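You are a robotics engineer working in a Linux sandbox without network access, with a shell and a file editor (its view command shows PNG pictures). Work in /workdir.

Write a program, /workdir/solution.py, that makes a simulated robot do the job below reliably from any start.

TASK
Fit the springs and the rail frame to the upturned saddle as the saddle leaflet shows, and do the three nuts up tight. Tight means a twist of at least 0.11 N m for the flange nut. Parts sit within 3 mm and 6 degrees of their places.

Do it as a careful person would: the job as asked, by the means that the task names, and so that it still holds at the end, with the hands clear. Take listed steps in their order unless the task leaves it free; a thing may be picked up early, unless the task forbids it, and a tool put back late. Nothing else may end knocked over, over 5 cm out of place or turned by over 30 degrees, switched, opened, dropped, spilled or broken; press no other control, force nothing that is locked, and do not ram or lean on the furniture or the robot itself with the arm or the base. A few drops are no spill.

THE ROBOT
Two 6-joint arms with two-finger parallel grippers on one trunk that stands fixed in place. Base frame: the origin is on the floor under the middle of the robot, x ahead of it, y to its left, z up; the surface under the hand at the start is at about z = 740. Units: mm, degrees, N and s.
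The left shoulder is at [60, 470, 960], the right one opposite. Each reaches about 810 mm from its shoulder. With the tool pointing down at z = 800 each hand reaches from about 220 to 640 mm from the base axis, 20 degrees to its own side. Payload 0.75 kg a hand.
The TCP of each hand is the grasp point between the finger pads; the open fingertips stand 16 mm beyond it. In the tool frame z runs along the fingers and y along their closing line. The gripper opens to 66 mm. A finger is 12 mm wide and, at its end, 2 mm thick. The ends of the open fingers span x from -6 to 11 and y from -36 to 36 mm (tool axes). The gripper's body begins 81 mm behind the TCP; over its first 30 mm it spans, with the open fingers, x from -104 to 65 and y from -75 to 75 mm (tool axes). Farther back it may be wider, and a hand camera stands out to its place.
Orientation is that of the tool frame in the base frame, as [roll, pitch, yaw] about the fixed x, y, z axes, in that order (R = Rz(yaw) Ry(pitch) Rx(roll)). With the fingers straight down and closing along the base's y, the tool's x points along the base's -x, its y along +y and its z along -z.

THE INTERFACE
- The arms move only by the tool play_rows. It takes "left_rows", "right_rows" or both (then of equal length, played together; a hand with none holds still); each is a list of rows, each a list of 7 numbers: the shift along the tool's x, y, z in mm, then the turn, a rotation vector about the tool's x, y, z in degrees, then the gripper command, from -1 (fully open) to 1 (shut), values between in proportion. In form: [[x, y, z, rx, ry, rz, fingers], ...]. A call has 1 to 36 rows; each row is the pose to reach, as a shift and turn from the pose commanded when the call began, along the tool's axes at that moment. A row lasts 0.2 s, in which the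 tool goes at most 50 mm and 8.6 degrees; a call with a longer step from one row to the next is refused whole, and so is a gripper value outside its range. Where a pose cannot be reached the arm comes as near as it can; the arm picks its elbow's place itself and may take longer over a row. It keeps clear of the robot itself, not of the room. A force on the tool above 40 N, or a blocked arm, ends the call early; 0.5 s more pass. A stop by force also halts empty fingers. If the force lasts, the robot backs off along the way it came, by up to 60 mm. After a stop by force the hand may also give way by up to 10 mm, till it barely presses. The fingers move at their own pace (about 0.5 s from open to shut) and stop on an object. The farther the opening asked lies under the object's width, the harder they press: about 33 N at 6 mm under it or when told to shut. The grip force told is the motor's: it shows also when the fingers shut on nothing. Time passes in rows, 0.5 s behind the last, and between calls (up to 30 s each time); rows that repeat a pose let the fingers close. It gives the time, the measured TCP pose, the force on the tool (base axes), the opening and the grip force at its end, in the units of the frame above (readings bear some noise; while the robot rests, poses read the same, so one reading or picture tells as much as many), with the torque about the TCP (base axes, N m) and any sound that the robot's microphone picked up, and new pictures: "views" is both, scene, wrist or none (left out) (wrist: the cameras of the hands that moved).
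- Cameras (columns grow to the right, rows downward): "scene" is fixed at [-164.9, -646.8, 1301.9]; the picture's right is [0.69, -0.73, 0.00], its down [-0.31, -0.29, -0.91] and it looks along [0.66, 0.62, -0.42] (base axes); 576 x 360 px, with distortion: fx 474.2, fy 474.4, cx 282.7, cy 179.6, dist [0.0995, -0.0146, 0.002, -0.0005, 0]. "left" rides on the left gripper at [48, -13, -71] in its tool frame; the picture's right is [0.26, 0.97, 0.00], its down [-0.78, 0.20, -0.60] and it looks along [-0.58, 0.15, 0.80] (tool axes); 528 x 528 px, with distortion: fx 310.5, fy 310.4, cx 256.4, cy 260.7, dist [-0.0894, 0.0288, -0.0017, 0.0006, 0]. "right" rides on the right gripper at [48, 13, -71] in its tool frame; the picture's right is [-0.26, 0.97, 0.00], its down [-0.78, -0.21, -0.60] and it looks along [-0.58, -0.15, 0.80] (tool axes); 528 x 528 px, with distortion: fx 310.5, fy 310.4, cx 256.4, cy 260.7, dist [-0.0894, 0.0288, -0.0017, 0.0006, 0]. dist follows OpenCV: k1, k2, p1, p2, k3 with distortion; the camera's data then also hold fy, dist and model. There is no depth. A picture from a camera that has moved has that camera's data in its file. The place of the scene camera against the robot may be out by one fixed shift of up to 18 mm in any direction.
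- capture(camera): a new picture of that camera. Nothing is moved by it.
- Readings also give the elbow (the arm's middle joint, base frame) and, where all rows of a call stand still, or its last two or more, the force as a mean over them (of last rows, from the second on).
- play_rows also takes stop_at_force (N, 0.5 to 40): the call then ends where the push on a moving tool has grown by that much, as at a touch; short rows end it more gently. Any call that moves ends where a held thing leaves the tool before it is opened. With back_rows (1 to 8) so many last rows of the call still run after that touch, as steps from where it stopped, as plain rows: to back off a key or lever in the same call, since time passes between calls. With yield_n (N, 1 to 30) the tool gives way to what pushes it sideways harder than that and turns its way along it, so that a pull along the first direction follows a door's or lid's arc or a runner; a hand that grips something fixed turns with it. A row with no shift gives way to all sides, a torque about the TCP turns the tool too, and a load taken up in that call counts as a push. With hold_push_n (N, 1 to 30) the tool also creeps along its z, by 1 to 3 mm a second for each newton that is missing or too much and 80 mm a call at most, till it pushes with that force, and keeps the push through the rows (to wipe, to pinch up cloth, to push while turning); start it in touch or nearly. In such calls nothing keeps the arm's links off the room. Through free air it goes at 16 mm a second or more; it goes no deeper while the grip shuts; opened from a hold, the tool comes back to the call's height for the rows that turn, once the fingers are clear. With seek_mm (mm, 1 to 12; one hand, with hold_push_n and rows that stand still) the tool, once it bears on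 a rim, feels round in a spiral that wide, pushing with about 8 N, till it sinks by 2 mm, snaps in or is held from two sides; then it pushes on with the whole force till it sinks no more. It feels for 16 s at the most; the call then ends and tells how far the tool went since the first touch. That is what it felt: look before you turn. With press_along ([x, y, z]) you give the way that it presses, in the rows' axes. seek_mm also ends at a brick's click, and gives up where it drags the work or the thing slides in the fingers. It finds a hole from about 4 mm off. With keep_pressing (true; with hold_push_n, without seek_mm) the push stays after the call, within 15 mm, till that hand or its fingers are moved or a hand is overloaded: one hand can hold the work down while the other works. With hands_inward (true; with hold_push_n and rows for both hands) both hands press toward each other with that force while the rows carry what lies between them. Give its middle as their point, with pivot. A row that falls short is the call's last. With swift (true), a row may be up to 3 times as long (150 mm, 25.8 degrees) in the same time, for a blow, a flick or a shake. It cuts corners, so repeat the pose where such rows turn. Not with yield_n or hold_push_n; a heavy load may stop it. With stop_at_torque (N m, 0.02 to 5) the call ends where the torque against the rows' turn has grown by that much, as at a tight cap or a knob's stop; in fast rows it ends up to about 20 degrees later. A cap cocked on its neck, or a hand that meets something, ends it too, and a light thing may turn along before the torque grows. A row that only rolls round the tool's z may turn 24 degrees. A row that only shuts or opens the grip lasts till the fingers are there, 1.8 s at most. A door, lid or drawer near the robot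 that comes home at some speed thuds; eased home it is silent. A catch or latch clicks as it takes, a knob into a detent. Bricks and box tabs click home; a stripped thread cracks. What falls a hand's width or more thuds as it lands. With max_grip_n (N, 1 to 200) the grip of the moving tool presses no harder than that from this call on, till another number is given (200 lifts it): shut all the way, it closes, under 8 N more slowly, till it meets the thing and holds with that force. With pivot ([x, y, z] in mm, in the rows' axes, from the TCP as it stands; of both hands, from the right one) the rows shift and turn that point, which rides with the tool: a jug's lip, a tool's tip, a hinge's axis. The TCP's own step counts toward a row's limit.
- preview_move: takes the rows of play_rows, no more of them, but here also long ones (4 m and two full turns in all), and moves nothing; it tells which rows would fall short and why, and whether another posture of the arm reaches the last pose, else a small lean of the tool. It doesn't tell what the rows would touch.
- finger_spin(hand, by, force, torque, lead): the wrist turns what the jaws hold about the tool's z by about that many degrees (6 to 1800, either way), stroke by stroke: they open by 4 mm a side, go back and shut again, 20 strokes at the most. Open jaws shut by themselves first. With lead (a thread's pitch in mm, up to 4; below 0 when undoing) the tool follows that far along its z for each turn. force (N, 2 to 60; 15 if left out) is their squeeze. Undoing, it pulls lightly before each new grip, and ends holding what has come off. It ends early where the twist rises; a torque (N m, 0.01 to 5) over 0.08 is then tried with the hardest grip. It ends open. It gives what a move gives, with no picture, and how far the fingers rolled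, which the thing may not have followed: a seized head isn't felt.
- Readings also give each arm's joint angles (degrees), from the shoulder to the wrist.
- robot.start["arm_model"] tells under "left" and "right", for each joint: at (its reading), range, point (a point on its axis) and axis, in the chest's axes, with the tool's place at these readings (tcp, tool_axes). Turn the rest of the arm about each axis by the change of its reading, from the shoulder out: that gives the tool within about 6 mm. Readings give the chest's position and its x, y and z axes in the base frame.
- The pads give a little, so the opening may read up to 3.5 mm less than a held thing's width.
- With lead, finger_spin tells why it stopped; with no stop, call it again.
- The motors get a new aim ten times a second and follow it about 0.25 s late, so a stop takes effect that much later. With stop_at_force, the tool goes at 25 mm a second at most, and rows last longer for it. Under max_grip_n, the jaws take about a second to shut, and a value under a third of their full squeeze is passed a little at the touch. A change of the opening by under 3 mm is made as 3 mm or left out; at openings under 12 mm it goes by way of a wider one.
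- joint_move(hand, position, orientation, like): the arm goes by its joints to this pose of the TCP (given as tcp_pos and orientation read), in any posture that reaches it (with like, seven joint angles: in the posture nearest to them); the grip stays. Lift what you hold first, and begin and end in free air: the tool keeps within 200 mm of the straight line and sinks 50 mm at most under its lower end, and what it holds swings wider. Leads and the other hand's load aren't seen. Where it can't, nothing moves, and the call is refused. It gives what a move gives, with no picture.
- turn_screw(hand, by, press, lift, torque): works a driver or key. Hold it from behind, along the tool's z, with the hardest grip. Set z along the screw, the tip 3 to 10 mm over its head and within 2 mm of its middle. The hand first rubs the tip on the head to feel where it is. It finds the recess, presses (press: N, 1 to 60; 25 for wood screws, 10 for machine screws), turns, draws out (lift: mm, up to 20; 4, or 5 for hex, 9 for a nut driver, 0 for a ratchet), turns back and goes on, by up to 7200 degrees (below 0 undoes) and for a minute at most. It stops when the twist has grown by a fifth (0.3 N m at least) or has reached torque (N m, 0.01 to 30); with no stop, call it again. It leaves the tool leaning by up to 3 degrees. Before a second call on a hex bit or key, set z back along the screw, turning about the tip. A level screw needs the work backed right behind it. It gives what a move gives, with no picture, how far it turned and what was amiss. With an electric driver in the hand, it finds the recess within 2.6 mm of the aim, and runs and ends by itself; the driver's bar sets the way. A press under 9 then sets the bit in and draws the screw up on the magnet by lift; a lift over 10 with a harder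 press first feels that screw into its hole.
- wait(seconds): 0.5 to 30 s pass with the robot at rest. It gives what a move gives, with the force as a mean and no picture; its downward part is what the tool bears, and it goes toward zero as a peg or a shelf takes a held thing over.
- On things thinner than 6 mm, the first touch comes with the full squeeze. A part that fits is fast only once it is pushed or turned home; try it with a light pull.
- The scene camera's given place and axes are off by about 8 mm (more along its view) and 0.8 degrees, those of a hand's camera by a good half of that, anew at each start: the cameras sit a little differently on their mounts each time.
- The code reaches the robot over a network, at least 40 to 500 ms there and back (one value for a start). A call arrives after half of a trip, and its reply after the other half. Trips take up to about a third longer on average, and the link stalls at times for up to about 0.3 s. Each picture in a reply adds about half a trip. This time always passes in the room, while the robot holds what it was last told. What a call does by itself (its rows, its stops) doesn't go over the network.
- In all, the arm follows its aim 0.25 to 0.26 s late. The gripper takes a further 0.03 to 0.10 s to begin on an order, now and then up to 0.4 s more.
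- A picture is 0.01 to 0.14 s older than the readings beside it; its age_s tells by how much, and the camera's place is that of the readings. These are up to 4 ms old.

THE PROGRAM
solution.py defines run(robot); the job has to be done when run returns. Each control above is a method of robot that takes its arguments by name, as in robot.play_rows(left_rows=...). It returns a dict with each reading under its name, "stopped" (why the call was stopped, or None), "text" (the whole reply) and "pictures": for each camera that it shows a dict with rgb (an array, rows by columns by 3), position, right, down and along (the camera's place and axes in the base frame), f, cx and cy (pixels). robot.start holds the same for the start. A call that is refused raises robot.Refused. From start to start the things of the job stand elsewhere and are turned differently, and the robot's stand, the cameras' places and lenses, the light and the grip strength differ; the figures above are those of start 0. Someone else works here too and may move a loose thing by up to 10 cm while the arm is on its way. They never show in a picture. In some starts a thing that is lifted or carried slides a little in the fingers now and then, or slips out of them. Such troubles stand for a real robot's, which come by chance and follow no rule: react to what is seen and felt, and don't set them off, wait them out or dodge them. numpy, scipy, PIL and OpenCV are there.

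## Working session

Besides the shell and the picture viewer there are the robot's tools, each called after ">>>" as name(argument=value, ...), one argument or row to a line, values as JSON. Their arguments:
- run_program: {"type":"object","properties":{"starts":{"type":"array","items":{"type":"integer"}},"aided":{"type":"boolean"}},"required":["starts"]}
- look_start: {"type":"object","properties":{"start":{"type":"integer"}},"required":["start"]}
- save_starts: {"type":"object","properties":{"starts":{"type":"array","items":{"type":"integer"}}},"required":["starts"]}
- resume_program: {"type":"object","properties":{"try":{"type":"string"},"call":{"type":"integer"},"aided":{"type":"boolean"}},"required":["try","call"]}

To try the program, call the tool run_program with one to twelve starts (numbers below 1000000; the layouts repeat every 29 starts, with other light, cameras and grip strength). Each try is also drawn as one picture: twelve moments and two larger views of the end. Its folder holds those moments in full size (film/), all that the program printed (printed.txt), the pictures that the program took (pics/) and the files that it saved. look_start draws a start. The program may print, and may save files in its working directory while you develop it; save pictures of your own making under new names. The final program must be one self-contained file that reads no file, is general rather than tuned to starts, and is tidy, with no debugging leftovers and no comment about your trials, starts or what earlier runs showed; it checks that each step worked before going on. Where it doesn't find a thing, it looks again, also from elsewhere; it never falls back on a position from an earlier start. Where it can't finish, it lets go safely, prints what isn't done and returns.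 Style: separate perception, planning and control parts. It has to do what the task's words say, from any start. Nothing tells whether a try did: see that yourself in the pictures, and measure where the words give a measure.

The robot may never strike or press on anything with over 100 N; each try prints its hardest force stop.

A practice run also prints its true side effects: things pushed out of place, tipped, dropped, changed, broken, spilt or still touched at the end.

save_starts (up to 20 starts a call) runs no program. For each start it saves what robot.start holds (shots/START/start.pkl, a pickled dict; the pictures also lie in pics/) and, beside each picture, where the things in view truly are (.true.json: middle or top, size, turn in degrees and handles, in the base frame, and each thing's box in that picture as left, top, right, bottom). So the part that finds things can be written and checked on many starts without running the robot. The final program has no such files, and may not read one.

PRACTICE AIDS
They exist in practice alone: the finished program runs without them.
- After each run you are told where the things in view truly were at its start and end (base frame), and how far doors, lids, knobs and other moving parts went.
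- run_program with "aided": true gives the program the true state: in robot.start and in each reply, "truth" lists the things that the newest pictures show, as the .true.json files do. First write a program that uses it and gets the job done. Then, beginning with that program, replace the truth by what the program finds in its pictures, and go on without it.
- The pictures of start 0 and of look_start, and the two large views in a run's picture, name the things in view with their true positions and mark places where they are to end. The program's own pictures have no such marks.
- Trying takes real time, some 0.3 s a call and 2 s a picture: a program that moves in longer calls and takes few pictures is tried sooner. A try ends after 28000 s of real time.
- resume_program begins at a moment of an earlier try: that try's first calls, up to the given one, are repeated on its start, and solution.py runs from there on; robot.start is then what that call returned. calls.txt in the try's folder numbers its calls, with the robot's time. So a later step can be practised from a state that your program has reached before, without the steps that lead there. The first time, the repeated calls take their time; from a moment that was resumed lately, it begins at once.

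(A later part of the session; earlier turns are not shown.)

```bash
cd /workdir; cat src/70_planning.py
```

```text
# ======================================================================================
# Planning: where the tool goes
# ======================================================================================

DOWN = np.diag([-1.0, 1.0, -1.0])
LEAST_ELBOW = 24.0


def tool_at(tip, yaw, pitch=0.0):
    """The tool with its fingertips at a point, pointing down and by `pitch` toward `yaw`."""
    rotation = spin(2, yaw) @ spin(1, -pitch) @ DOWN
    return pose(tip - rotation @ FINGERTIP, rotation)


def raised(poses, height):
    return pose((0, 0, height)) @ poses


def excess(values, scale):
    return (np.maximum(values, 0) / scale) ** 2


def strain(arm, tools):
    """How awkward a pose, or each of a stack of poses, is for an arm: 0 is easy, infinite out of reach."""
    joints = arm.joints_for(tools)
    room = np.minimum(joints - arm.linkage.low, arm.linkage.high - joints)
    _, _, elbow, forearm, wrist, roll = joints.T
    on_base = inverse(arm.errors.base) @ tools
    corners = on_base[..., :3, :3] @ arm.hand.corners.T + on_base[..., :3, 3:]
    off_stand = np.maximum(corners[..., 0, :] - STAND_FRONT, corners[..., 2, :] - STAND_TOP).min(-1)
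    reachable = (elbow > LEAST_ELBOW) & (wrist > 14) & (room.min(-1) > 4) & (np.abs(forearm) < 110) & (off_stand > 10)
    cost = excess(45 - elbow, 20) + excess(40 - wrist, 15) + excess(30 - room[..., 5], 25) + (roll / 150) ** 2
    return np.where(reachable, cost + excess(28 - off_stand, 10), np.inf)


def outward(arm, point):
    return bearing(np.subtract(point, arm.shoulder))


def viewpoint(arm, point, distance, turn_by=0.0, lean=-5.0):
    """A pose from which the hand's camera sees the point well clear of the fingers."""
    def option(pitch):
        rotation = tool_at(np.zeros(3), outward(arm, point) + turn_by, pitch)[:3, :3]
        tool = pose(point - rotation @ (arm.mount[:3, 3] * (1, 0, 1) + distance * unit((-0.36, 0, 0.93))), rotation)
        return strain(arm, tool) + ((pitch - lean) / 20) ** 2, tool

    cost, tool = min((option(pitch) for pitch in range(-10, 46, 5)), key=lambda entry: entry[0])
    return tool if np.isfinite(cost) else None


def straight_path(arm, start, end):
    """Joint angles along a straight line of the fingertips. The wrist turns the way its joints allow."""
    first, last = arm.joints_for(start), arm.joints_for(end)
    tips = carry(start, FINGERTIP), carry(end, FINGERTIP)
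    count = 2 + int(max(length(tips[1] - tips[0]) / 8, np.abs(last - first).max() / 2))
    twist = twist_between(start, end)
    path = []
    for share in np.linspace(0, 1, count):
        blend = first + share * (last - first)
        near = length(twist[3:]) < 20 and abs(last[5] - first[5]) < 90
        rotation = turn(share * twist[3:]) @ start[:3, :3] if near else arm.tool_for(blend)[:3, :3]
        joints = arm.joints_for(pose(tips[0] + share * (tips[1] - tips[0]) - rotation @ FINGERTIP, rotation))
        usable = np.abs(joints - blend)[3:].max() < 45 and joints[2] > 12 and abs(joints[5]) < 174
        if not usable:
            return [first + share * (last - first) for share in np.linspace(0, 1, count)]
        path.append(joints)
    return path


def paced(linkage, path, step, swing_step):
    """The path cut into rows of at most so many mm and degrees, with a soft start and end."""
    tools = [linkage.tool(joints) for joints in path]
    twists = np.array([twist_between(a, b) for a, b in zip(tools, tools[1:])])
    costs = np.maximum(np.linalg.norm(twists[:, :3], axis=1) / step, np.linalg.norm(twists[:, 3:], axis=1) / swing_step)
    marks = np.r_[0, np.cumsum(costs + 1e-9)]
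    speeds = next(speeds for speeds in (np.minimum(np.minimum(0.45 * np.arange(1, n + 1), 0.3 * np.arange(n, 0, -1)), 1)
                                        for n in itertools.count(1)) if speeds.sum() >= marks[-1])
    stops = np.cumsum(speeds) / speeds.sum() * marks[-1]
    return np.array([np.interp(stops, marks, column) for column in np.transpose(path)]).T


# ======================================================================================
# Planning: grips, room for the hand, and ways over the obstacles
# ======================================================================================

TIP_HALF_WIDTH = 5.5


def finger_points(corners, opening):
    return np.concatenate([(corners + shift) * mirror for mirror, shift in finger_frames(opening)])


def clearance(hand, tool, openings, balls, between=np.False_):
    """The least gap from the hand to the balls. The fingers ignore those under them or marked as `between`."""
    local = carry(inverse(tool), balls[:, :3])
    gaps = [hull.distance(local) - balls[:, 3] for hull in hand.hulls]
    lowest = carry(tool, finger_points(FINGER_CORNERS[0], openings[0]))[:, 2].min()
    outer = (balls[:, 2] + balls[:, 3] > lowest - 0.8) & ~between
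    for opening in openings:
        folded = np.c_[local[outer, 0], np.abs(local[outer, 1]) - opening / 2, local[outer, 2]]
        gaps += [hull.distance(folded) - balls[outer, 3] for hull in FINGER_HULLS]
    return float(np.concatenate(gaps + [[100.0]]).min())


def floor_gaps(tools, opening):
    """How high the fingers and the hand's body are over the board or the table, for each of a stack of poses."""
    def gaps(points):
        points = points @ tools[:, :3, :3].transpose(0, 2, 1) + tools[:, None, :3, 3]
        return (points[..., 2] - floor_height(points)).min(1)

    return gaps(finger_points(FINGER_CORNERS[0], opening)), gaps(np.r_[HANDS["left"].corners, HANDS["right"].corners])


def pinch(point, yaw, pitch):
    """The tool with the lowest corner of its fingertips level with a point between them."""
    return tool_at(point + TIP_HALF_WIDTH * abs(np.sin(np.radians(pitch))) * Z_AXIS, yaw, pitch)


class Grips:
    """The ways to take a kind of part, as tool poses in its frame.

    spots: where it may be pinched, each with a cost. Grips of one family hold the part alike; `flats` are
    the yaws at which the fingers can close on it; leaning fingers reach `past` the spot.
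    """

    def __init__(self, kind, width, spots, yaws=range(0, 360, 15), pitches=range(0, 41, 5), flats=None, own=None, past=0):
        self.width, tools, costs, families, usable = width, [], [], [], []
        for (index, (point, cost)), yaw, pitch in itertools.product(enumerate(spots), yaws, pitches):
            tool = pinch(point, yaw, pitch) @ pose(past * abs(np.sin(np.radians(pitch))) * Z_AXIS)
            if own is None or min(clearance(hand, tool, (width, width + Berth.SLACK), own) for hand in HANDS.values()) > 1:
                tools.append(tool)
                costs.append(cost + min((pitch / 25) ** 2, 3.0) + (2.5 if past and pitch < -5 else 0.0))
                families.append((index, pitch, yaw % kind.period if kind.period > 60 else 0))
                usable.append(flats is None or yaw in flats)
        self.tools, self.costs, self.usable = np.array(tools), np.array(costs), np.array(usable)
        self.family = np.unique(families, axis=0, return_inverse=True)[1].ravel()

    def best_of_families(self, costs):
        best = np.full((self.family.max() + 1, len(costs)), np.inf)
        np.minimum.at(best, self.family, costs.T)
        return best.T


class Berth:
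    """A pose at which a part is taken or left, going straight up or down by `rise`.

    costs: of each grip for each arm; taking, leaving: the least of each family for each arm.
    """

    SLACK = 12.0        # how much wider than the part the fingers are

    def __init__(self, arms, part, where, rise=40.0):
        self.arms, self.part, self.where, self.grips = arms, part, where, GRIPS[part.kind]
        self.tools, self.examined = where @ self.grips.tools, False
        fingers, body = floor_gaps(self.tools, self.grips.width + self.SLACK)
        low = np.where((body > 4) & (fingers > -1), excess(14 - body, 5), np.inf)
        self._set_costs(np.array([strain(arm, self.tools) + strain(arm, raised(self.tools, rise)) for arm in arms])
                        + low + self.grips.costs / 2)

    def _set_costs(self, costs):
        self.costs, self.taking_costs = costs, np.where(self.grips.usable, costs, np.inf)
        self.leaving, self.taking = (self.grips.best_of_families(each) for each in (costs, self.taking_costs))

    def examine(self, scene):
        """Counts the want of room for the hand, and failures of like grips, into the costs."""
        kind, width, balls = self.part.kind, self.grips.width, scene.obstacles(but=self.part)
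        apart = np.linalg.norm(balls[:, :2] - self.where[:2, 3], axis=1)
        near = (apart < 230) & (balls[:, 2] + balls[:, 3] > self.where[2, 3] - 25)
        beneath = apart[near] < (kind.radius + 3 if kind.period <= 60 and self.where[2, 2] > 0.7 else 0)
        balls, crowding = balls[near], np.full(self.costs.shape, np.inf)
        for which, index in np.argwhere(self.costs < min(self.costs.min() + 8, 15)):
            hand, tool = self.arms[which].hand, self.tools[index]
            gap = min(clearance(hand, raised(tool, z), (width, width + self.SLACK), balls, beneath) for z in (0, 14))
            failures = sum(arm is self.arms[which] and length(twist_between(tool, failed) / (40, 40, 40, 22, 22, 22)) < 1
                           for arm, failed in scene.shunned)
            crowding[which, index] = excess(12 - gap, 5) + excess(2 - gap, 1) + 2 * failures if gap > -1.5 else np.inf
        self._set_costs(self.costs + crowding)
        self.examined = True
        return self

    def grip(self, costs, family):
        return self.grips.tools[np.argmin(np.where(self.grips.family == family, costs, np.inf))]


def on_axis(*levels):
    return [(z * Z_AXIS, cost) for z, cost in levels]


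SPRING_PITCHES = [*range(-40, 66, 5), 80, 90]
GRIPS = {
    LOWER_CUP: Grips(LOWER_CUP, 42, on_axis((-3.5, 0), (0.4, 2))),
    UPPER_CUP: Grips(UPPER_CUP, 42, on_axis((2, 0))),
    LARGE_SPRING: Grips(LARGE_SPRING, 39, on_axis((34, 0), (44, 1)), pitches=SPRING_PITCHES, past=5),
    NOSE_SPRING: Grips(NOSE_SPRING, 23.5, on_axis((20, 0), (31, 1)), range(0, 360, 10), SPRING_PITCHES, past=5),
    BRACE: Grips(BRACE, 16, on_axis((-3.5, 0), (0.4, 2)), (0, 180), range(-20, 46, 5)),
    NUT: Grips(NUT, NUT_FLATS, on_axis((3.5, 0)), pitches=range(0, 31, 5), flats=range(30, 360, 60)),
    FRAME: Grips(FRAME, 28.8, [(TUBE * (1, 1, 0) + z * Z_AXIS, cost) for z, cost in ((6, 0), (14.5, 0.5))],
                 range(0, 360, 10), range(-15, 41, 5), own=np.c_[Body(FRAME.solids[:-1], np.eye(4)).surface()])}


class Move:
    """The best way for one arm to carry a part from one berth to another."""

    def __init__(self, source, target):
        totals = source.taking + target.leaving
        which, self.family = np.unravel_index(np.argmin(totals), totals.shape)
        self.arm, self.source, self.target = source.arms[which], source, target
        self.grip = source.grip(source.taking_costs[which], self.family)
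        self.goal = self.goal_at(target)

    def goal_at(self, berth):
        """The part's pose at a berth; a round part may be turned to suit the arm."""
        return berth.where @ berth.grip(berth.costs[berth.arms.index(self.arm)], self.family) @ inverse(self.grip)


def rests(scene, arms, part, count=120):
    """Berths on free parts of the board where a part can be set down."""
    kind, skyline = part.kind, Skyline(scene.obstacles(but=part), 8.0)
    yaws = range(0, kind.period, 20) if kind.period > 60 else [0]
    groups = [[flat_pose(0, 0, 0, yaw) @ (FRAME_LYING if kind is FRAME else np.eye(4)) for yaw in yaws]]
    if part.lying and not part.sharp:
        on_side = pose((-kind.height / 2, 0, kind.radius), turn(90 * Y_AXIS))
        groups.append([flat_pose(0, 0, 0, yaw) @ on_side for yaw in range(0, 360, 30)])
    outline = part.at(np.eye(4)).surface()[0][::3]

    def free(where):
        points = carry(where, outline)
        return (np.all(np.abs(points[:, :2]) < BOARD_HALF - 4) and skyline.shortfall(points * (1, 1, 0)) <= 8.0
                and not scene.in_saddle(points).any())

    berths = []
    for attitudes in groups:
        poses = [shifted(attitude, (x, y, 0)) for attitude in attitudes
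                 for x in range(-132, 133, 12) for y in range(-340, 341, 17)]
        shuffled = (poses[index] for index in np.random.default_rng(0).permutation(len(poses)))
        berths += [Berth(arms, part, where) for where in itertools.islice(filter(free, shuffled), count)]
    return berths


def cheapest_route(scene, layers):
    """The cost and the berths of the cheapest route through one berth of each layer."""
    for _ in range(25):
        costs, routes = np.zeros(len(layers[-1])), [[berth] for berth in layers[-1]]
        for here, there in reversed(list(zip(layers, layers[1:]))):
            onward = np.array([berth.leaving.ravel() for berth in there]) + costs[:, None]
            totals = np.array([berth.taking.ravel() for berth in here]) + onward.min(0)
            nexts = onward.argmin(0)[totals.argmin(1)]
            costs, routes = totals.min(1), [[berth] + routes[index] for berth, index in zip(here, nexts)]
        route = routes[costs.argmin()]
        if np.isinf(costs.min()) or all(berth.examined for berth in route):
            return costs.min(), route
        for berth in {berth for berth in route if not berth.examined}:
            berth.examine(scene)
    return cheapest_route(scene, [[berth for berth in layer if berth.examined] for layer in layers])


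def plan_move(scene, arms, parts, where, rise):
    """The first move that brings one of the parts toward a pose, and whether it gets there; None if none does."""
    detour, best_cost, best = 4.0, np.inf, None
    ends = [([Berth(arms, part, start).examine(scene) for start in part.like_poses()],
             [Berth(arms, part, where, rise).examine(scene)]) for part in parts]
    for stops in range(3):
        for sources, targets in ends:
            if best_cost > detour * stops + 1.5:
                between = [rests(scene, arms, sources[0].part)] * stops if stops else []
                cost, route = cheapest_route(scene, [sources, *between, targets]) if all(between) else (np.inf, None)
                if cost + detour * stops < best_cost:
                    best_cost, best = cost + detour * stops, (Move(*route[:2]), stops == 0)
    return best


class Strokes:
    """The best way to turn a nut: an arm whose hand leans by `pitch` and swings clockwise from `first` to `last`."""

    DEPTH, SPARE, OPENING = 4.0, 12, 27.0       # the fingertips over the nut's foot; spare yaw at both ends

    def __init__(self, scene, arms, nut):
        self.cost, balls = np.inf, scene.obstacles(but=nut)
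        foot = nut.pose[:3, 3] - (NUT_SEATS - NUT_SLIDES) * Z_AXIS
        beneath = np.linalg.norm(balls[:, :2] - foot[:2], axis=1) < 15
        for arm, pitch in itertools.product(arms, range(0, 40, 3)):
            yaws = outward(arm, foot) + np.arange(168, -169, -6)
            tools = np.array([pinch(foot + self.DEPTH * Z_AXIS, yaw, pitch) for yaw in yaws])
            costs = np.maximum(strain(arm, tools), strain(arm, raised(tools, 20)))
            for index in np.flatnonzero(np.isfinite(costs)):
                costs[index] += excess(6 - clearance(arm.hand, tools[index], (self.OPENING,), balls, beneath), 2)
            for sweep in (60, 120, 180, 240, 300):
                windows = np.lib.stride_tricks.sliding_window_view(costs, (sweep + 2 * self.SPARE) // 6 + 1).max(1)
                cost = windows.min() + 240 / sweep + (pitch / 20) ** 2 + pitch * sweep / 1500
                if cost < self.cost:
                    self.cost, self.arm, self.pitch = cost, arm, pitch
                    self.first = yaws[windows.argmin()] - self.SPARE
                    self.last = self.first - sweep


class Skyline:
    """The height of whatever stands within a margin of each place."""

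    CELL, LOW, SHAPE = 4.0, np.array([-420.0, -720.0]), (220, 360)

    def __init__(self, balls, margin, least=0.0):
        heights = np.full(self.SHAPE, least, np.float32)
        np.maximum.at(heights, self._cells(balls), balls[:, 2] + balls[:, 3])
        size = 2 * int((margin + 6) / self.CELL) + 1
        self.heights = cv2.dilate(heights, cv2.getStructuringElement(cv2.MORPH_ELLIPSE, (size, size))) + margin

    def _cells(self, points):
        return tuple(np.clip(np.rint((points[:, :2] - self.LOW) / self.CELL).astype(int), 0, np.array(self.SHAPE) - 1).T)

    def shortfall(self, points):
        return float((self.heights[self._cells(points)] - points[:, 2]).max())


def hand_points(hand, opening):
    """Points all over the lower side of the hand."""
    def edges(corners):
        return np.concatenate([along(a, b, 14) for a, b in itertools.combinations(corners, 2)] + [corners])

    return np.concatenate([finger_points(edges(corners), opening) for corners in FINGER_CORNERS]
                          + [edges(corners) for corners in hand.pieces])


def way_over(arm, end, balls, margin):
    """Joint angles from where the arm is to a pose, arching over the obstacles with what it holds."""
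    points = hand_points(arm.hand, arm.opening)
    if arm.held:
        points = np.r_[points, arm.held.at(arm.hold).surface()[0]]
    tools = np.array([arm.tool_for(joints) for joints in straight_path(arm, arm.tool, end)])
    skyline = Skyline(balls, margin, LARGE_SPRING.height - 5)
    heights = np.array([tool[2, 3] + max(skyline.shortfall(carry(tool, points)), 0) for tool in tools])
    heights = np.minimum(np.maximum.accumulate(heights), np.maximum.accumulate(heights[::-1])[::-1])
    run = np.r_[0, np.cumsum(np.linalg.norm(np.diff(tools[:, :2, 3], axis=0), axis=1))]
    heights = np.maximum(heights, (heights - 1.5 * np.abs(run[:, None] - run)).max(1))
    tools = [within_reach(arm, raised(tool, height - tool[2, 3])) for tool, height in zip(tools, heights)]
    return [arm.joints, *(arm.joints_for(tool) for tool in tools), arm.joints_for(end)]


def within_reach(arm, tool):
    """The pose, leaned outward about the fingertips as far as the arm needs to reach it."""
    tip = carry(tool, FINGERTIP)
    axis = np.cross(unit((tip - arm.shoulder) * (1, 1, 0)), Z_AXIS)
    leaned = (turned_about(tool, tip, angle * axis) for angle in range(0, 40))
    return next((option for option in leaned if arm.joints_for(option)[2] > LEAST_ELBOW - 4), tool)
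```

```bash
cd /workdir; cat src/80_arm.py src/85_handling.py
```

```text
# ======================================================================================
# Control: one arm
# ======================================================================================


class Setback(Exception):
    """A step did not go as planned."""


def grip_for(opening):
    return float(np.clip(1 - 2 * opening / FULL_OPENING, -1, 1))


class Lag:
    """How far each joint stays behind its aim: by its sag, and by its friction while it moves."""

    SPREAD, SCATTER, MOST = 0.15, 0.2, 0.6

    def __init__(self):
        self.bias, self.doubt = np.zeros(6), np.full(6, self.SPREAD ** 2)
        self.borne, self.astray = np.zeros(6), False

    def sag(self, joints):
        upper, hand = np.cos(np.radians([joints[1], joints[1] + joints[2] + joints[4]]))
        return self.bias - self.borne + (0, -0.4 - 1.1 * upper, -0.37, 0, -0.33 * hand, 0)

    @staticmethod
    def friction(joints):
        return np.array([0.1, 0.4 + 0.5 * np.cos(np.radians(joints[1])), 0.33, 0.09, 0.17, 0.07])

    def moved(self, change):
        """What was learnt holds near one posture only."""
        kept = np.exp(-length(change[:5]) / 80)
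        self.bias, self.doubt = kept * self.bias, kept ** 2 * self.doubt + (1 - kept ** 2) * self.SPREAD ** 2

    def learn(self, aim, joints, heading):
        surprise, friction = aim - joints - self.sag(joints), self.friction(joints)
        surprise -= np.where(heading != 0, heading * friction, np.clip(surprise, -friction - 0.2, friction + 0.2))
        gain = self.doubt / (self.doubt + self.SCATTER ** 2)
        self.bias = np.clip(self.bias + gain * np.clip(surprise, -0.8, 0.8), -self.MOST, self.MOST)
        self.doubt = np.where(heading != 0, 1 - gain, 1) * self.doubt + 0.05 ** 2

    def taken_over(self, joints):
        """After a stop the robot takes the measured pose for its aim, and bears the sag by itself."""
        self.borne, self.astray = self.borne + self.sag(joints), True


class Arm:
    """Moves an arm to true poses on the board, in spite of its friction and its false readings."""

    def __init__(self, robot, side, scene):
        self.robot, self.side, self.scene = robot, side, scene
        self.linkage, self.hand = Linkage(robot.start, side), HANDS[side]
        self.mount, self.finger_views, self.wood = MOUNTS[side], [], 0.4
        self.errors, self.oriented = ArmErrors(self.linkage, self.mount, np.eye(4)), False
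        self.joints = self.linkage.solve(read_pose(robot.start, side))
        self.lag, self.grip, self.held, self.hold = Lag(), -1.0, None, None
        self.aim = self.joints + self.lag.sag(self.joints)
        self._read(robot.start)

    # ---- poses

    @property
    def tool(self):
        return self.tool_for(self.joints)

    @property
    def tip(self):
        return carry(self.tool, FINGERTIP)

    @property
    def shoulder(self):
        return carry(self.errors.base, self.linkage.shoulder)

    @property
    def twist(self):
        """The torque against a clockwise turn of the hand, in N m."""
        return -float(np.dot(self.reply[self.side + "_torque"], self.linkage.tool(self.joints)[:3, 2]))

    def tool_for(self, joints):
        return self.errors.camera(joints) @ inverse(self.mount)

    def joints_for(self, tool):
        return self.errors.joints_for(tool @ self.mount)

    # ---- calls

    def _call(self, control, **arguments):
        try:
            self._read(getattr(self.robot, control)(**arguments))
        except self.robot.Refused as refusal:
            raise Setback(f"the {self.side} arm refused a move: {refusal}") from None

    def _read(self, reply):
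        joints = self.linkage.solve(read_pose(reply, self.side))
        self.errors.moved(joints - self.joints)
        self.reply, self.joints = reply, joints
        self.opening = float(reply[self.side + "_opening"])

    def _play(self, aims, **options):
        """Sends joint aims as rows. Tells whether all were played."""
        origin = inverse(self.linkage.tool(self.aim))
        steps = [origin @ self.linkage.tool(aim) for aim in aims]
        rows = [[*map(float, step[:3, 3]), *map(float, rotvec_of(step)), self.grip] for step in steps]
        self._call("play_rows", **{self.side + "_rows": rows}, **options)
        whole = not self.reply["stopped"] and "out of reach" not in self.reply["text"]
        self.aim = np.array(aims[-1])
        if not whole:
            self.aim = self.joints.copy()
            self.lag.taken_over(self.joints)
        return whole

    def jump(self, tool):
        """Goes by the joints through free air; after that the motors' aim is known exactly."""
        joints = self.joints_for(tool)
        aim = joints + Lag().sag(joints)
        target = self.linkage.tool(aim)
        angles = Rotation.from_matrix(target[:3, :3]).as_euler("xyz", degrees=True)
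        self._call("joint_move", hand=self.side, position=target[:3, 3].tolist(), orientation=angles.tolist(),
                   like=[float(angle) for angle in self.reply[self.side + "_joint angles"]])
        self.lag, self.aim = Lag(), aim

    def follow(self, path, step=30.0, swing_step=6.2, opening=None, look=False, learn=True, **options):
        """Follows joint angles, leading each joint by its friction, and then lets the friction go slack.

        The fingers go to `opening` first. Tells whether the arm got to the end.
        """
        rows = paced(self.linkage, path, step, swing_step)
        self.lag.moved(rows[-1] - self.joints)
        heading, mark, aims = np.zeros(6), self.joints, []
        if opening is not None:
            self.grip, aims = grip_for(opening), [self.aim]
        for joints in rows:
            moving = np.abs(joints - mark) > 0.04
            heading, mark = np.where(moving, np.sign(joints - mark), heading), np.where(moving, joints, mark)
            aims.append(joints + self.lag.sag(joints) + heading * self.lag.friction(joints))
        arrival = aims[-1]
        aims += [arrival, arrival, rows[-1] + self.lag.sag(rows[-1])]
        pieces = np.array_split(aims, 1 + (len(aims) - 1) // 36)
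        for piece in pieces:
            views = {"views": "wrist"} if look and piece is pieces[-1] else {}
            if not self._play(piece, **views, **options):
                return False
        if learn:
            self.lag.learn(arrival, self.joints, heading)
        return True

    def _proceed(self, path, options):
        if not self.follow(path, **options):
            raise Setback(f"the {self.side} arm was stopped on its way")
        return self.see() if options.get("look") else None

    def go(self, tool, **options):
        """Goes along a straight line."""
        path = straight_path(self, self.tool, tool)
        if np.abs(path[-1] - path[0]).max() > 100:
            raise Setback(f"the {self.side} arm would have to swing round close to the work")
        return self._proceed(path, options)

    def travel(self, tool, margin=20.0, **options):
        """Goes to a pose over whatever is in the way."""
        return self._proceed(way_over(self, tool, self.scene.obstacles(), margin), options)

    def rise(self, height, look=False):
        """Goes up into free air, and there regains a known aim if that was lost."""
        astray = self.lag.astray
        picture = self.go(within_reach(self, raised(self.tool, height)), step=12, learn=False, look=look and not astray)
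        if astray:
            self.jump(self.tool)
        return self.look() if look and astray else picture

    def _joint_slopes(self, point):
        """For each joint, how far a point of the hand shifts per degree, and the joint's axis."""
        _, points, axes = self.linkage.chain(self.joints + self.errors.offset)
        points, axes = carry(self.errors.base, points), axes @ self.errors.base[:3, :3].T
        return np.radians(np.cross(axes, point - points)), axes

    def _move_joints(self, change, **options):
        return self._proceed([self.joints, self.joints + change], {"look": True, "learn": False, **options})

    def nudge(self, point, shift, twist=0.0):
        """Shifts a point of the hand a little sideways by the wrist alone, whose friction is least."""
        shifts, axes = self._joint_slopes(point)
        change = np.linalg.lstsq(np.c_[shifts[3:, :2], axes[3:, 2]].T, np.r_[shift[:2], twist], rcond=None)[0]
        return self._move_joints(np.r_[0, 0, 0, np.clip(change, -3, 3)])

    def dip_way(self, point):
        """Where a point of the hand goes for each mm of a dip."""
        shift = self._joint_slopes(point)[0][1]
        return shift / -shift[2]

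    def dip(self, point, depth):
        """Lowers a point of the hand by the shoulder alone, so that it keeps to one arc however the joint sticks."""
        return self._move_joints(np.eye(6)[1] * depth / -self._joint_slopes(point)[0][1, 2], step=3)

    def turn_on(self, change):
        """Moves the joints' aim on by a change, whatever holds them back."""
        return self._play([self.aim + change] * 2)

    def set_opening(self, opening):
        self.grip = grip_for(opening)
        self._play([self.aim])

    # ---- seeing

    def picture(self):
        """The picture of the last reply, at the pose that the readings suggest."""
        picture = Picture(self.reply["pictures"][self.side])
        if self.opening > 60 and self.held is None and len(self.finger_views) < 6:
            self.finger_views.append((copy.copy(picture), self.opening))
            self.mount = fit_mount(self.side, self.finger_views).pose
        picture.pose = self.errors.camera(self.joints)
        picture.free = free_of_fingers(picture, self.mount, self.opening)
        return picture

    def see(self):
        """The picture of the last reply, placed by what it shows of the board."""
        picture, errors = self.picture(), self.errors
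        fit = self.scene.locate_camera(picture, errors.spread(self.joints), self._held_before)
        if fit.count > 150 and fit.share < 0.36:
            errors = errors.doubting_base(10, 3)
            fit = self.scene.locate_camera(picture, errors.spread(self.joints), self._held_before)
            if fit.share < 0.45:
                self.oriented = False
                raise Setback("the board is not where it was")
        if fit.share >= 0.36 and fit.support > 25:
            self.errors, picture.pose = errors, fit.pose
            errors.learn(self.joints, fit)
            self.scene.follow_saddle(fit)
        self.scene.judge_wood(picture, self.wood)
        self.wood = picture.wood
        return picture

    def _held_before(self, camera):
        return [self.held.at(camera @ inverse(self.mount) @ self.hold)] if self.held else []

    def look(self, place=True):
        self._play([self.aim], views="wrist")
        return self.see() if place else None

    def find_board(self):
        """Looks for the saddle in the last picture, with no knowledge of where the board is."""
        picture, best = self.picture(), None
        picture.pose = self.linkage.tool(self.joints) @ self.mount
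        for _, saddle in saddle_guesses(picture):
            errors = ArmErrors(self.linkage, self.mount, self.scene.saddle.pose @ inverse(saddle)).doubting_base(10, 5)
            picture.pose = errors.camera(self.joints)
            fit = self.scene.locate_camera(picture, errors.spread(self.joints))
            if fit.share > 0.52 and fit.support > (best[0].support if best else 160):
                best = fit, errors
        if best:
            self.errors, self.oriented = best[1], True
            self.errors.learn(self.joints, best[0])


# ======================================================================================
# Control: taking a part and putting it in its place
# ======================================================================================


class Handling:
    """One arm's work on one part, along a planned move."""

    def __init__(self, move):
        self.move, self.arm, self.scene, self.part = move, move.arm, move.arm.scene, move.source.part
        self.kind, self.width = self.part.kind, GRIPS[self.part.kind].width
        self.steady_hold, self.anchor, self.place = None, None, None
        self.aimed = move.source.where @ move.grip      # the tool's pose at the berth in hand

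    # ---- taking

    def take(self):
        arm, part, grip = self.arm, self.part, self.move.grip
        part.pose = self.move.source.where
        arm.grip = -1.0
        self._resight(arm.travel(within_reach(arm, raised(part.pose @ grip, 55)), 25, look=True), 4.0)
        arm.grip = grip_for(self.width + Berth.SLACK)
        cover = part.surface()[0][:, 2].max() - carry(part.pose @ grip, FINGERTIP)[2]
        self._resight(arm.go(raised(part.pose @ grip, np.clip(cover + 5, 10, 18)), step=15, look=True), 1.5)
        target = part.pose @ grip
        for attempt in range(3):
            arm.go(target, step=8, learn=attempt == 0)
            if length((inverse(target) @ arm.tool)[:3, 3] * (0.8, 0.5, 1)) < 1.5:
                break
        arm.set_opening(0)
        self.scene.loose.remove(part)
        arm.held, arm.hold = part, inverse(arm.tool) @ part.pose
        arm.hold[1, 3] = inverse(grip)[1, 3]
        self.steady_hold = arm.hold
        self._check_grip()
        self._find_in_hand(arm.rise(30, look=True))

    def _resight(self, picture, doubt):
        fit = self.scene.pin_down(self.part, [picture], doubt)
        standing_spring = not self.part.sharp and not self.part.lying
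        if fit.share < (STANDING_SPRING_SHARE if standing_spring else self.kind.least_share):
            raise Setback(f"the {self.kind.name} is not where it was")
        if self.part.sharp or standing_spring or unit(fit.pose[:3, 3] - picture.eye)[2] < -0.75:
            self.part.pose = fit.pose

    @property
    def gripped(self):
        return self.arm.held is self.part and -4.5 < self.arm.opening - self.width < 3.0

    def _check_grip(self):
        if not self.gripped:
            raise Setback(f"the {self.kind.name} is not held rightly")

    def _find_in_hand(self, picture):
        """Measures how the part sits in the fingers, also if it has slid. Tells whether it was seen there."""
        arm = self.arm
        self._check_grip()
        tool = picture.pose @ inverse(arm.mount)
        where = tool @ nudged(arm.hold, 0.5 * twist_between(arm.hold, self.steady_hold))

        def fit_within(*sigmas, sinking=0.0):
            spread = np.kron(np.eye(2), tool[:3, :3]) * sigmas
            spread[:3] += np.radians(np.cross(spread[3:].T, where[:3, 3] - carry(tool, FINGERTIP))).T
            return fit_body(self.part.at(where), [picture], self.scene.bodies(), np.c_[spread, sinking * np.eye(6)[2]])

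        if self.part.sharp:
            near, wide = fit_within(1.0, 0.4, 1.0, 1.0, 2.5, 1.0), fit_within(3.0, 0.5, 3.0, 1.5, 8.0, 3.0)
        else:
            near, wide = (fit_within(0.3, 0.4, 0.3, 0.8, 0.3, 0.3, sinking=depth) for depth in (0.0, 3.0))
        if wide.share > max(near.share + 0.12, self.kind.least_share) and wide.support > near.support:
            arm.hold = self.steady_hold = inverse(tool) @ wide.pose
        elif near.share > 0.8 * self.kind.least_share:
            arm.hold = inverse(tool) @ near.pose
        return max(near.share, wide.share) > 0.7 * self.kind.least_share

    # ---- putting

    def put_on(self, step):
        """Puts the part on the saddle and lets go. Gives a picture of the place."""
        self._head_for(self.scene.saddle, self.move.goal, step.gates[0] - step.drop + 18)
        step.tried = True
        for gate in step.gates:
            self._thread(gate - step.drop)
        self._lower(4.0)
        self._let_go()
        self.scene.saddle_touched()
        return self.arm.rise(35, look=True)

    def set_down(self, goal):
        """Stands the part on the board."""
        self._head_for(self.scene.board, goal, 40)
        self._align(9, 4.0)
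        self._lower(1.0)
        self._let_go()
        self.scene.loose.append(self.part)
        self._resight(self.arm.rise(45, look=True), 2.0)

    def _head_for(self, anchor, goal, height):
        self.anchor, self.place = anchor, inverse(anchor.pose) @ goal
        self.place = pose(self.place[:3, 3], turn(swing(self.place[:3, 2], Z_AXIS) * (anchor is self.scene.saddle))
                          @ self.place[:3, :3])
        self.aimed = goal @ self.move.grip
        self.arm.travel(self._tool_for(height * Z_AXIS), 12)

    def _goal(self, shift):
        return shifted(self.anchor.pose @ self.place, shift)

    def _tool_for(self, shift):
        return within_reach(self.arm, self._goal(shift) @ inverse(self.arm.hold))

    @property
    def _where(self):
        return self.arm.tool @ self.arm.hold

    @property
    def _offset(self):
        """Of the held part from its place."""
        return self._where[:3, 3] - self._goal(0)[:3, 3]

    @property
    def _height(self):
        """Over its place, of whichever eye of the held part is the last to get onto its stud."""
        eyes = np.array(EYES.get(self.kind, [(0, 0, 0)]), float)
        return float(np.max((carry(self._where, eyes) - carry(self._goal(0), eyes))[:, 2] + eyes[:, 2]))

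    def _align(self, height, tolerance, line=lambda height: height * Z_AXIS):
        """Brings the part to about a height over its place, and there onto a line that leads to it."""
        arm = self.arm
        picture = arm.go(self._tool_for(line(height)), step=10, look=True)
        for tries_left in range(5, -1, -1):
            self._find_in_hand(picture)
            miss = twist_between(self._where, self._goal(line(self._offset[2])))
            twist = miss[5] if self.kind.period > 60 else 0.0
            posed = -2.5 < self._offset[2] - height < 4 and length(miss[3:5]) < 3
            if (posed and length(np.r_[miss[:2], twist]) < tolerance) or not tries_left:
                break
            if posed and length(miss[:2]) < 4:
                picture = arm.nudge(self._where[:3, 3], miss[:3], twist)
            else:
                picture = arm.go(self._tool_for(line(height)), step=10, look=True)
        if length(miss[:2]) > tolerance + 3:
            raise Setback(f"the {self.kind.name} cannot be brought over its place")

    def _thread(self, gate):
        """Gets the part over what it meets at the height `gate`, trying round about if it does not go."""
        arm, ahead = self.arm, bearing(-self.arm.tool[:3, 0])
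        tolerance, search, passed, play = (0.7, 1.1, 3.5, 4.5) if self.part.sharp else (1.2, 2.2, 2.3, 7.0)
        for aside in [np.zeros(3)] + [search * spin(2, ahead + angle)[:, 0] for angle in (0, 180, 60, 240, 120, 300)]:
            way = arm.dip_way(self._goal(gate * Z_AXIS)[:3, 3])
            self._align(gate + 4.5, tolerance, lambda height: aside + (gate - 1) * Z_AXIS + (gate - 1 - height) * way)
            seen = self._dip(self._height - gate + 9)
            if seen and -passed <= self._height - gate < -1.2:
                seen = self._dip(8)
            if seen and self._height < gate - passed and length(self._offset[:2]) < play:
                return
            arm.rise(gate + 8 - self._offset[2])
        raise Setback(f"the {self.kind.name} does not go onto its stud")

    def _dip(self, depth):
        self.scene.saddle_touched()
        return self._find_in_hand(self.arm.dip(self._where[:3, 3], depth))

    def _lower(self, slack):
        """Lowers the part to its place, pushing a little more if it stops short."""
        for push in (0, 4):
            if self._offset[2] > slack * (0.5 if push == 0 else 1):
                self.scene.saddle_touched()
                self._find_in_hand(self.arm.go(self._tool_for(-push * Z_AXIS), step=6, learn=False, look=True))

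    def _let_go(self):
        arm = self.arm
        self.part.pose = self._where
        arm.follow([arm.joints, arm.joints], learn=False)
        arm.set_opening(self.width + Berth.SLACK)
        arm.held = None
```

```bash
cd /workdir; cat src/87_nuts.py src/90_job.py
```

```text
# ======================================================================================
# Control: running a nut down its stud and tightening it
# ======================================================================================


class Tightening:
    """Turns a nut in strokes about its stud, taking a fresh grip on its flats for each."""

    SEATED, FIRM, TIGHT = 0.13, 0.18, 0.25      # N m; a reading holds up to 0.1 of the wrist's own friction

    def __init__(self, strokes, nut):
        self.strokes, self.nut, self.arm, self.scene = strokes, nut, strokes.arm, strokes.arm.scene
        tip = min(STUD_TIPS, key=lambda tip: length((tip - nut.place[:3, 3])[:2]))
        self.seat, self.aside, self.yaw = tip[2] - NUT_SEATS, np.zeros(3), strokes.first

    def run(self):
        self._approach()
        sweep, turned, misses = self.strokes.first - self.strokes.last, 0.0, 0
        while turned < 12 * 360 and misses < 6:
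            start, careful = self.yaw, self._height < 1.3 * NUT_LEAD
            end = max(self.strokes.last, start - 120) if careful else self.strokes.last
            whole = self._stroke(end, 7.0 if careful else 9.0 + 0.035 * sweep)
            on_flats = NUT_FLATS - 1.5 < self.arm.opening < NUT_FLATS + 3.2
            turned += start - self.yaw
            if on_flats:
                self._nut_turned(start - self.yaw)
            else:
                misses += 1
                self._move_nut(1.5 if self.arm.opening > NUT_FLATS else -1.0, 0)
            if whole and on_flats:
                self._swing_back(look=careful or turned // 200 != (turned - start + self.yaw) // 200)
            else:
                self._withdraw()
                self._approach()
                if not whole and self._tighten():
                    return self._check_height(self._withdraw(look=True))
                misses += not whole
        raise Setback("a flange nut does not come tight")

    # ---- where the nut is

    @property
    def _height(self):
        return self.nut.place[2, 3] - self.seat

    def _move_nut(self, rise, yaw):
        place = self.nut.place
        z = np.clip(place[2, 3] + rise, self.seat, self.seat + NUT_SEATS - NUT_SLIDES + 1)
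        self.nut.place = flat_pose(*place[:2, 3], z, bearing(place[:3, 0]) + yaw)
        self.nut.pose = self.scene.saddle.pose @ self.nut.place

    def _nut_turned(self, angle):
        self._move_nut(-NUT_LEAD * angle / 360, self.yaw + 30 - bearing(self.nut.pose[:3, 0]))

    def _sight(self, picture, yaw_doubt):
        fit = fit_body(self.nut, [picture], self.scene.bodies(but=self.nut), np.diag([0.8, 0.8, 0.5, 0.5, 0.5, yaw_doubt]))
        if fit.share > 0.4:
            twist = twist_between(self.nut.pose, fit.pose)
            self.aside = 0.6 * twist[:3] * (1, 1, 0)
            self._move_nut(0, twist[5])

    def _check_height(self, picture):
        where = self.scene.find_on_saddle(self.nut, picture)
        if where is not None and where[2, 3] - self.scene.saddle.pose[2, 3] - self.seat > 5.5:
            self._move_nut(where[2, 3] - self.nut.pose[2, 3] - 1.5, 0)
            raise Setback("a flange nut is stuck above its seat")

    def _first_flats(self):
        """The first yaw in the hand's swing at which the fingers lie on two flats."""
        first = self.strokes.first + self.strokes.SPARE
        return first - (first - bearing(self.nut.pose[:3, 0]) - 30) % 60

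    # ---- moves

    def _tool(self, yaw, height=0.0):
        return pinch(self.nut.pose[:3, 3] + self.aside + (self.strokes.DEPTH + height) * Z_AXIS, yaw, self.strokes.pitch)

    def _arc(self, end, rise=0.0):
        shares = np.linspace(0, 1, 2 + int(abs(end - self.yaw) / 4))[1:]
        return [self.arm.joints] + [self.arm.joints_for(self._tool(self.yaw + share * (end - self.yaw), share * rise))
                                    for share in shares]

    def _approach(self):
        arm = self.arm
        arm.grip, self.yaw = grip_for(self.strokes.OPENING), self._first_flats()
        arm.travel(self._tool(self.yaw, 24), 8)
        self._sight(arm.go(self._tool(self.yaw, 11), step=8, look=True), 15.0)
        self.yaw = self._first_flats()
        arm.go(self._tool(self.yaw), step=5)
        self._centre()

    def _centre(self):
        for _ in range(2):
            target = self._tool(self.yaw)
            if length((inverse(target) @ self.arm.tool)[:3, 3] * (1, 0.6, 1)) > 2.3:
                self.arm.go(target, step=5, learn=False)

    def _stroke(self, end, swing_step):
        """Grips and turns. Tells whether the nut gave way all along."""
        middle = (self.yaw + end) / 2
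        whole = self.arm.follow(self._arc(end, -NUT_LEAD * (self.yaw - end) / 360), swing_step=swing_step, opening=0,
                                learn=False, swift=True, stop_at_torque=self.SEATED)
        self.yaw = middle + wrapped(bearing(-self.arm.tool[:3, 0]) - middle)
        self.scene.saddle_touched()
        return whole

    def _swing_back(self, look):
        start = self._first_flats()
        if not self.arm.follow(self._arc(start), swing_step=18, opening=self.strokes.OPENING, look=look, swift=True):
            raise Setback(f"the {self.arm.side} arm was stopped at a flange nut")
        self.yaw = start
        if look:
            self._sight(self.arm.see(), 3.0)
        self._centre()

    def _withdraw(self, look=False):
        self.arm.set_opening(self.strokes.OPENING)
        return self.arm.rise(22, look)

    def _tighten(self):
        """Turns on by small steps, till the twist is high or the nut prises the fingers open. Tells whether it came to that."""
        arm, twists, openings = self.arm, [0.0], []
        arm.set_opening(0)
        self.scene.saddle_touched()
        while len(twists) < 20 and self.yaw > self.strokes.last - 6 and arm.opening > NUT_FLATS - 1.5:
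            arm.turn_on(arm.joints_for(self._tool(self.yaw - 3)) - arm.joints_for(self._tool(self.yaw)))
            self.yaw -= 3
            twists.append(arm.twist)
            openings.append(arm.opening)
            steady = np.mean(twists[-2:])
            if steady > self.TIGHT or (steady > self.FIRM and arm.opening > min(openings) + 0.45):
                self._nut_turned(0)
                return True
            if len(twists) > 7 and np.mean(twists[-4:]) < 0.06:
                break
        self._nut_turned(3 * len(openings))
        self._withdraw()
        self._approach()
        return False


# ======================================================================================
# The job
# ======================================================================================


class Job:
    PATIENCE = 8        # setbacks in one step
    OVERVIEWS = [(450, 40), (450, -80), (450, 160), (520, 0), (400, -40)]       # base frame
    SIGHTS = {"left": [(-120, 130), (70, 130), (70, 310), (-120, 330)],
              "right": [(-120, -60), (80, -40), (70, -240), (-100, -300)]}
    CLOSE_SIGHTS = [(x, y) for x, ys in ((-165, range(-360, 361, 144)), (-25, range(360, -361, -144)),
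                                         (115, range(-360, 361, 144))) for y in ys]
    LOOKS = ((FRAME,), (LARGE_SPRING,), (LOWER_CUP, UPPER_CUP), (BRACE,), (NOSE_SPRING,), (NUT,))

    def __init__(self, robot):
        self.scene = Scene()
        self.arms = [Arm(robot, side, self.scene) for side in ("left", "right")]
        self.steps, self.slack_nuts = leaflet_steps(), []
        self.handling, self.surveyed, self.trouble = None, False, None

    def undone(self):
        return ([f"the {step.name} is not fitted" for step in self.steps]
                + [f"the {step.name} is not tight" for step, _ in self.slack_nuts])

    def run(self):
        setbacks = 0
        while self.undone() and setbacks < self.PATIENCE:
            try:
                if setbacks:
                    self.recover()
                self.handling = None
                if self.steps:
                    self.fit_next(setbacks)
                else:
                    self.tighten_next(setbacks)
                setbacks = 0
            except (Setback, np.linalg.LinAlgError) as setback:
                print(f"Setback: {setback}.")
                setbacks, self.surveyed = setbacks + 1, False
                if self.handling:
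                    self.scene.shunned.append((self.handling.arm, self.handling.aimed))
                    self.trouble = self.handling.arm, carry(self.handling.aimed, FINGERTIP) * (1, 1, 0)
        self.stand_clear()

    # ---- looking

    def orient(self, arm):
        """Finds the board from above, if the arm has lost it or not yet seen it."""
        if arm.oriented:
            return
        arm.errors = ArmErrors(arm.linkage, arm.mount, np.eye(4))
        known = [carry(inverse(other.errors.base), (-25, 20, 0))[:2] for other in self.arms if other.oriented]
        for index, (x, y) in enumerate(known + self.OVERVIEWS):
            tool = viewpoint(arm, np.array([x, y, TABLE_Z + 30]), 330, 20 * (index % 3))
            if tool is not None and not arm.oriented:
                arm.jump(tool)
                arm.look(place=False)
                arm.find_board()
        if not arm.oriented:
            raise Setback("the saddle cannot be found")

    def survey(self, effort, known=()):
        """Finds the loose parts anew; looks closer, and from other sides, while one that is needed is missing."""
        pictures = []
        for arm in self.arms:
            self.make_room(arm)
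            if not arm.oriented:
                self.orient(arm)
                pictures.append(arm.see())
            pictures += self.view(arm, [(x, y, 10) for x, y in self.SIGHTS[arm.side]], 300, 0)
            if effort and self.trouble and self.trouble[0] is arm:
                pictures += [picture for turn_by in (-35, 35) for picture in self.view(arm, [self.trouble[1]], 210, turn_by)]
        for arm, sign in zip(self.arms, (1, -1)):
            if self.discover(pictures, known):
                break
            self.make_room(arm)
            pictures = pictures[-14:] + self.view(arm, [(x, y, 10) for x, y in self.CLOSE_SIGHTS if sign * y > 0],
                                                  230, (30, -30, 0)[effort % 3])
        else:
            self.discover(pictures, known)
        doubtful = [part for part in self.scene.loose if part.doubtful]
        if doubtful:
            self.discover(pictures + [picture for part in doubtful for picture in self.close_views(part.middle)], known)
        self.surveyed = True

    def close_views(self, point):
        """Pictures of a point from above and from two sides."""
        for arm in sorted(self.arms, key=lambda arm: length(arm.shoulder - point)):
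            self.make_room(arm)
            pictures = [picture for turn_by, lean in ((-55, 15), (0, -5), (55, 15))
                        for picture in self.view(arm, [point], 190, turn_by, lean)]
            if pictures:
                break
        return pictures

    def view(self, arm, points, distance, turn_by=0.0, lean=-5.0):
        tools = [viewpoint(arm, np.array(point, float), distance, turn_by, lean) for point in points]
        balls, arm.grip = self.scene.obstacles(), -1.0
        return [arm.travel(tool, 15, look=True) for tool in tools
                if tool is not None and clearance(arm.hand, tool, (FULL_OPENING,), balls) > 12]

    def inspect(self, part):
        """Looks closely, from several sides, for a part that may be on the saddle. Gives its pose, or None."""
        where, top = None, carry(part.pose, part.kind.height * Z_AXIS)
        arms = sorted(self.arms, key=lambda arm: length(arm.tip - top))
        for arm, (distance, turn_by) in itertools.product(arms, ((165, 0), (185, 45))):
            self.make_room(arm)
            self.orient(arm)
            for picture in self.view(arm, [top], distance, turn_by):
                seen = self.scene.find_on_saddle(part, picture)
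                if seen is not None and sits(seen, part.pose):
                    return seen
                if seen is not None and seen[2, 3] > part.pose[2, 3] - 2:
                    where = seen
        return where

    def missing(self, kinds):
        return sum(step.kind in kinds for step in self.steps) - sum(part.kind in kinds for part in self.scene.loose)

    def discover(self, pictures, known):
        """Lists the loose parts that the pictures show. Tells whether all that are needed are among them."""
        self.scene.loose = list(known)
        for kinds in self.LOOKS:
            if self.missing(kinds) > 0:
                self.scene.discover(kinds, pictures, Scene.LOW, Scene.HIGH, self.missing(kinds))
        return all(self.missing([step.kind]) <= 0 for step in self.steps)

    # ---- working

    def fit_next(self, effort):
        step, misplaced = self.steps[0], []
        if step.tried and effort:
            part = Part(step.kind, self.scene.saddle.pose @ step.place)
            part.pose = self.inspect(part)
            if self.accept(step, part):
                return
            misplaced = [] if part.pose is None else [part]
        if not self.surveyed or not any(part.kind is step.kind for part in self.scene.loose):
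            self.survey(effort, misplaced)
        part, picture = self.bring(step, misplaced or [part for part in self.scene.loose if part.kind is step.kind])
        part.pose = shifted(part.pose, (self.scene.saddle.pose @ step.place - part.pose)[:3, 3])
        part.pose = self.scene.find_on_saddle(part, picture)
        if not self.accept(step, part):
            raise Setback(f"the {step.name} is not seen in its place")

    def bring(self, step, parts):
        """Puts one of the parts on the saddle, if need be by way of rests on the board. Gives it, and a picture of it."""
        for _ in range(4):
            place = raised(self.scene.saddle.pose @ step.place, step.drop)
            plan = plan_move(self.scene, self.arms, parts, place, step.gates[0] + 12)
            if plan is None:
                raise Setback(f"the {step.kind.name} cannot be {'reached' if parts else 'found'}")
            move, direct = plan
            self.make_room(move.arm)
            self.handling = Handling(move)
            self.handling.take()
            if direct:
                return self.handling.part, self.handling.put_on(step)
            self.handling.set_down(move.goal)
        raise Setback(f"the {step.kind.name} cannot be brought to its place")

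    def accept(self, step, part):
        """Counts the step as done if the part was seen in its place, and tells whether it was."""
        if part.pose is None or not sits(part.pose, self.scene.saddle.pose @ step.place):
            return False
        self.scene.add_fitted(part, step.place)
        self.steps.remove(step)
        if part.kind is NUT:
            self.slack_nuts.append((step, part))
        return True

    def tighten_next(self, effort):
        step, nut = self.slack_nuts[0]
        for arm in self.arms:
            if not arm.oriented:
                self.make_room(arm)
                self.orient(arm)
        if effort and self.inspect(nut) is None:
            self.scene.fitted.remove(nut)
            self.steps.append(self.slack_nuts.pop(0)[0])
            raise Setback(f"the {step.name} is not there any more")
        strokes = Strokes(self.scene, self.arms, nut)
        if np.isinf(strokes.cost):
            raise Setback(f"the {step.name} cannot be reached")
        self.make_room(strokes.arm)
        Tightening(strokes, nut).run()
        self.slack_nuts.pop(0)

    # ---- keeping out of the way

    def park(self, arm):
        home = tool_at(np.array([300.0, 380.0 if arm.side == "left" else -380.0, 990.0]), 0)
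        if length((arm.linkage.tool(arm.joints) - home)[:3, 3]) < 60:
            return
        if arm.oriented:
            arm.travel(arm.errors.base @ home, 25)
        else:
            arm.jump(arm.errors.base @ home)

    def make_room(self, arm):
        for other in self.arms:
            if other is not arm:
                self.park(other)

    def recover(self):
        """Frees both hands and lifts them clear of the work."""
        for arm in self.arms:
            if arm.held and self.handling.gripped:
                arm.rise(max(125 - (arm.tool @ arm.hold)[2, 3], 5))
                self.orient(arm)
                self.set_aside(arm)
            elif arm.held or arm.grip > 0.9:
                arm.held = None
                arm.set_opening(min(arm.opening + 14, FULL_OPENING))
            if arm.lag.astray or arm.tip[2] < 135:
                arm.rise(max(135 - arm.tip[2], 10))

    def set_aside(self, arm):
        move = self.handling.move

        def cost(berth):
            return berth.leaving[self.arms.index(arm), move.family] + length((berth.where[:3, 3] - arm.tip)[:2]) / 150

        berths = [berth.examine(self.scene) for berth in sorted(rests(self.scene, self.arms, arm.held), key=cost)[:6]]
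        self.handling.set_down(move.goal_at(min(berths + [move.source], key=cost)))

    def stand_clear(self):
        for _ in range(3):
            try:
                self.recover()
                for arm in self.arms:
                    self.park(arm)
                return
            except (Setback, np.linalg.LinAlgError) as setback:
                print(f"Setback: {setback}.")


def run(robot):
    job = Job(robot)
    job.run()
    undone = job.undone()
    print("Not done: " + "; ".join(undone) + "." if undone else "The saddle is assembled and its three nuts are tight.")
```

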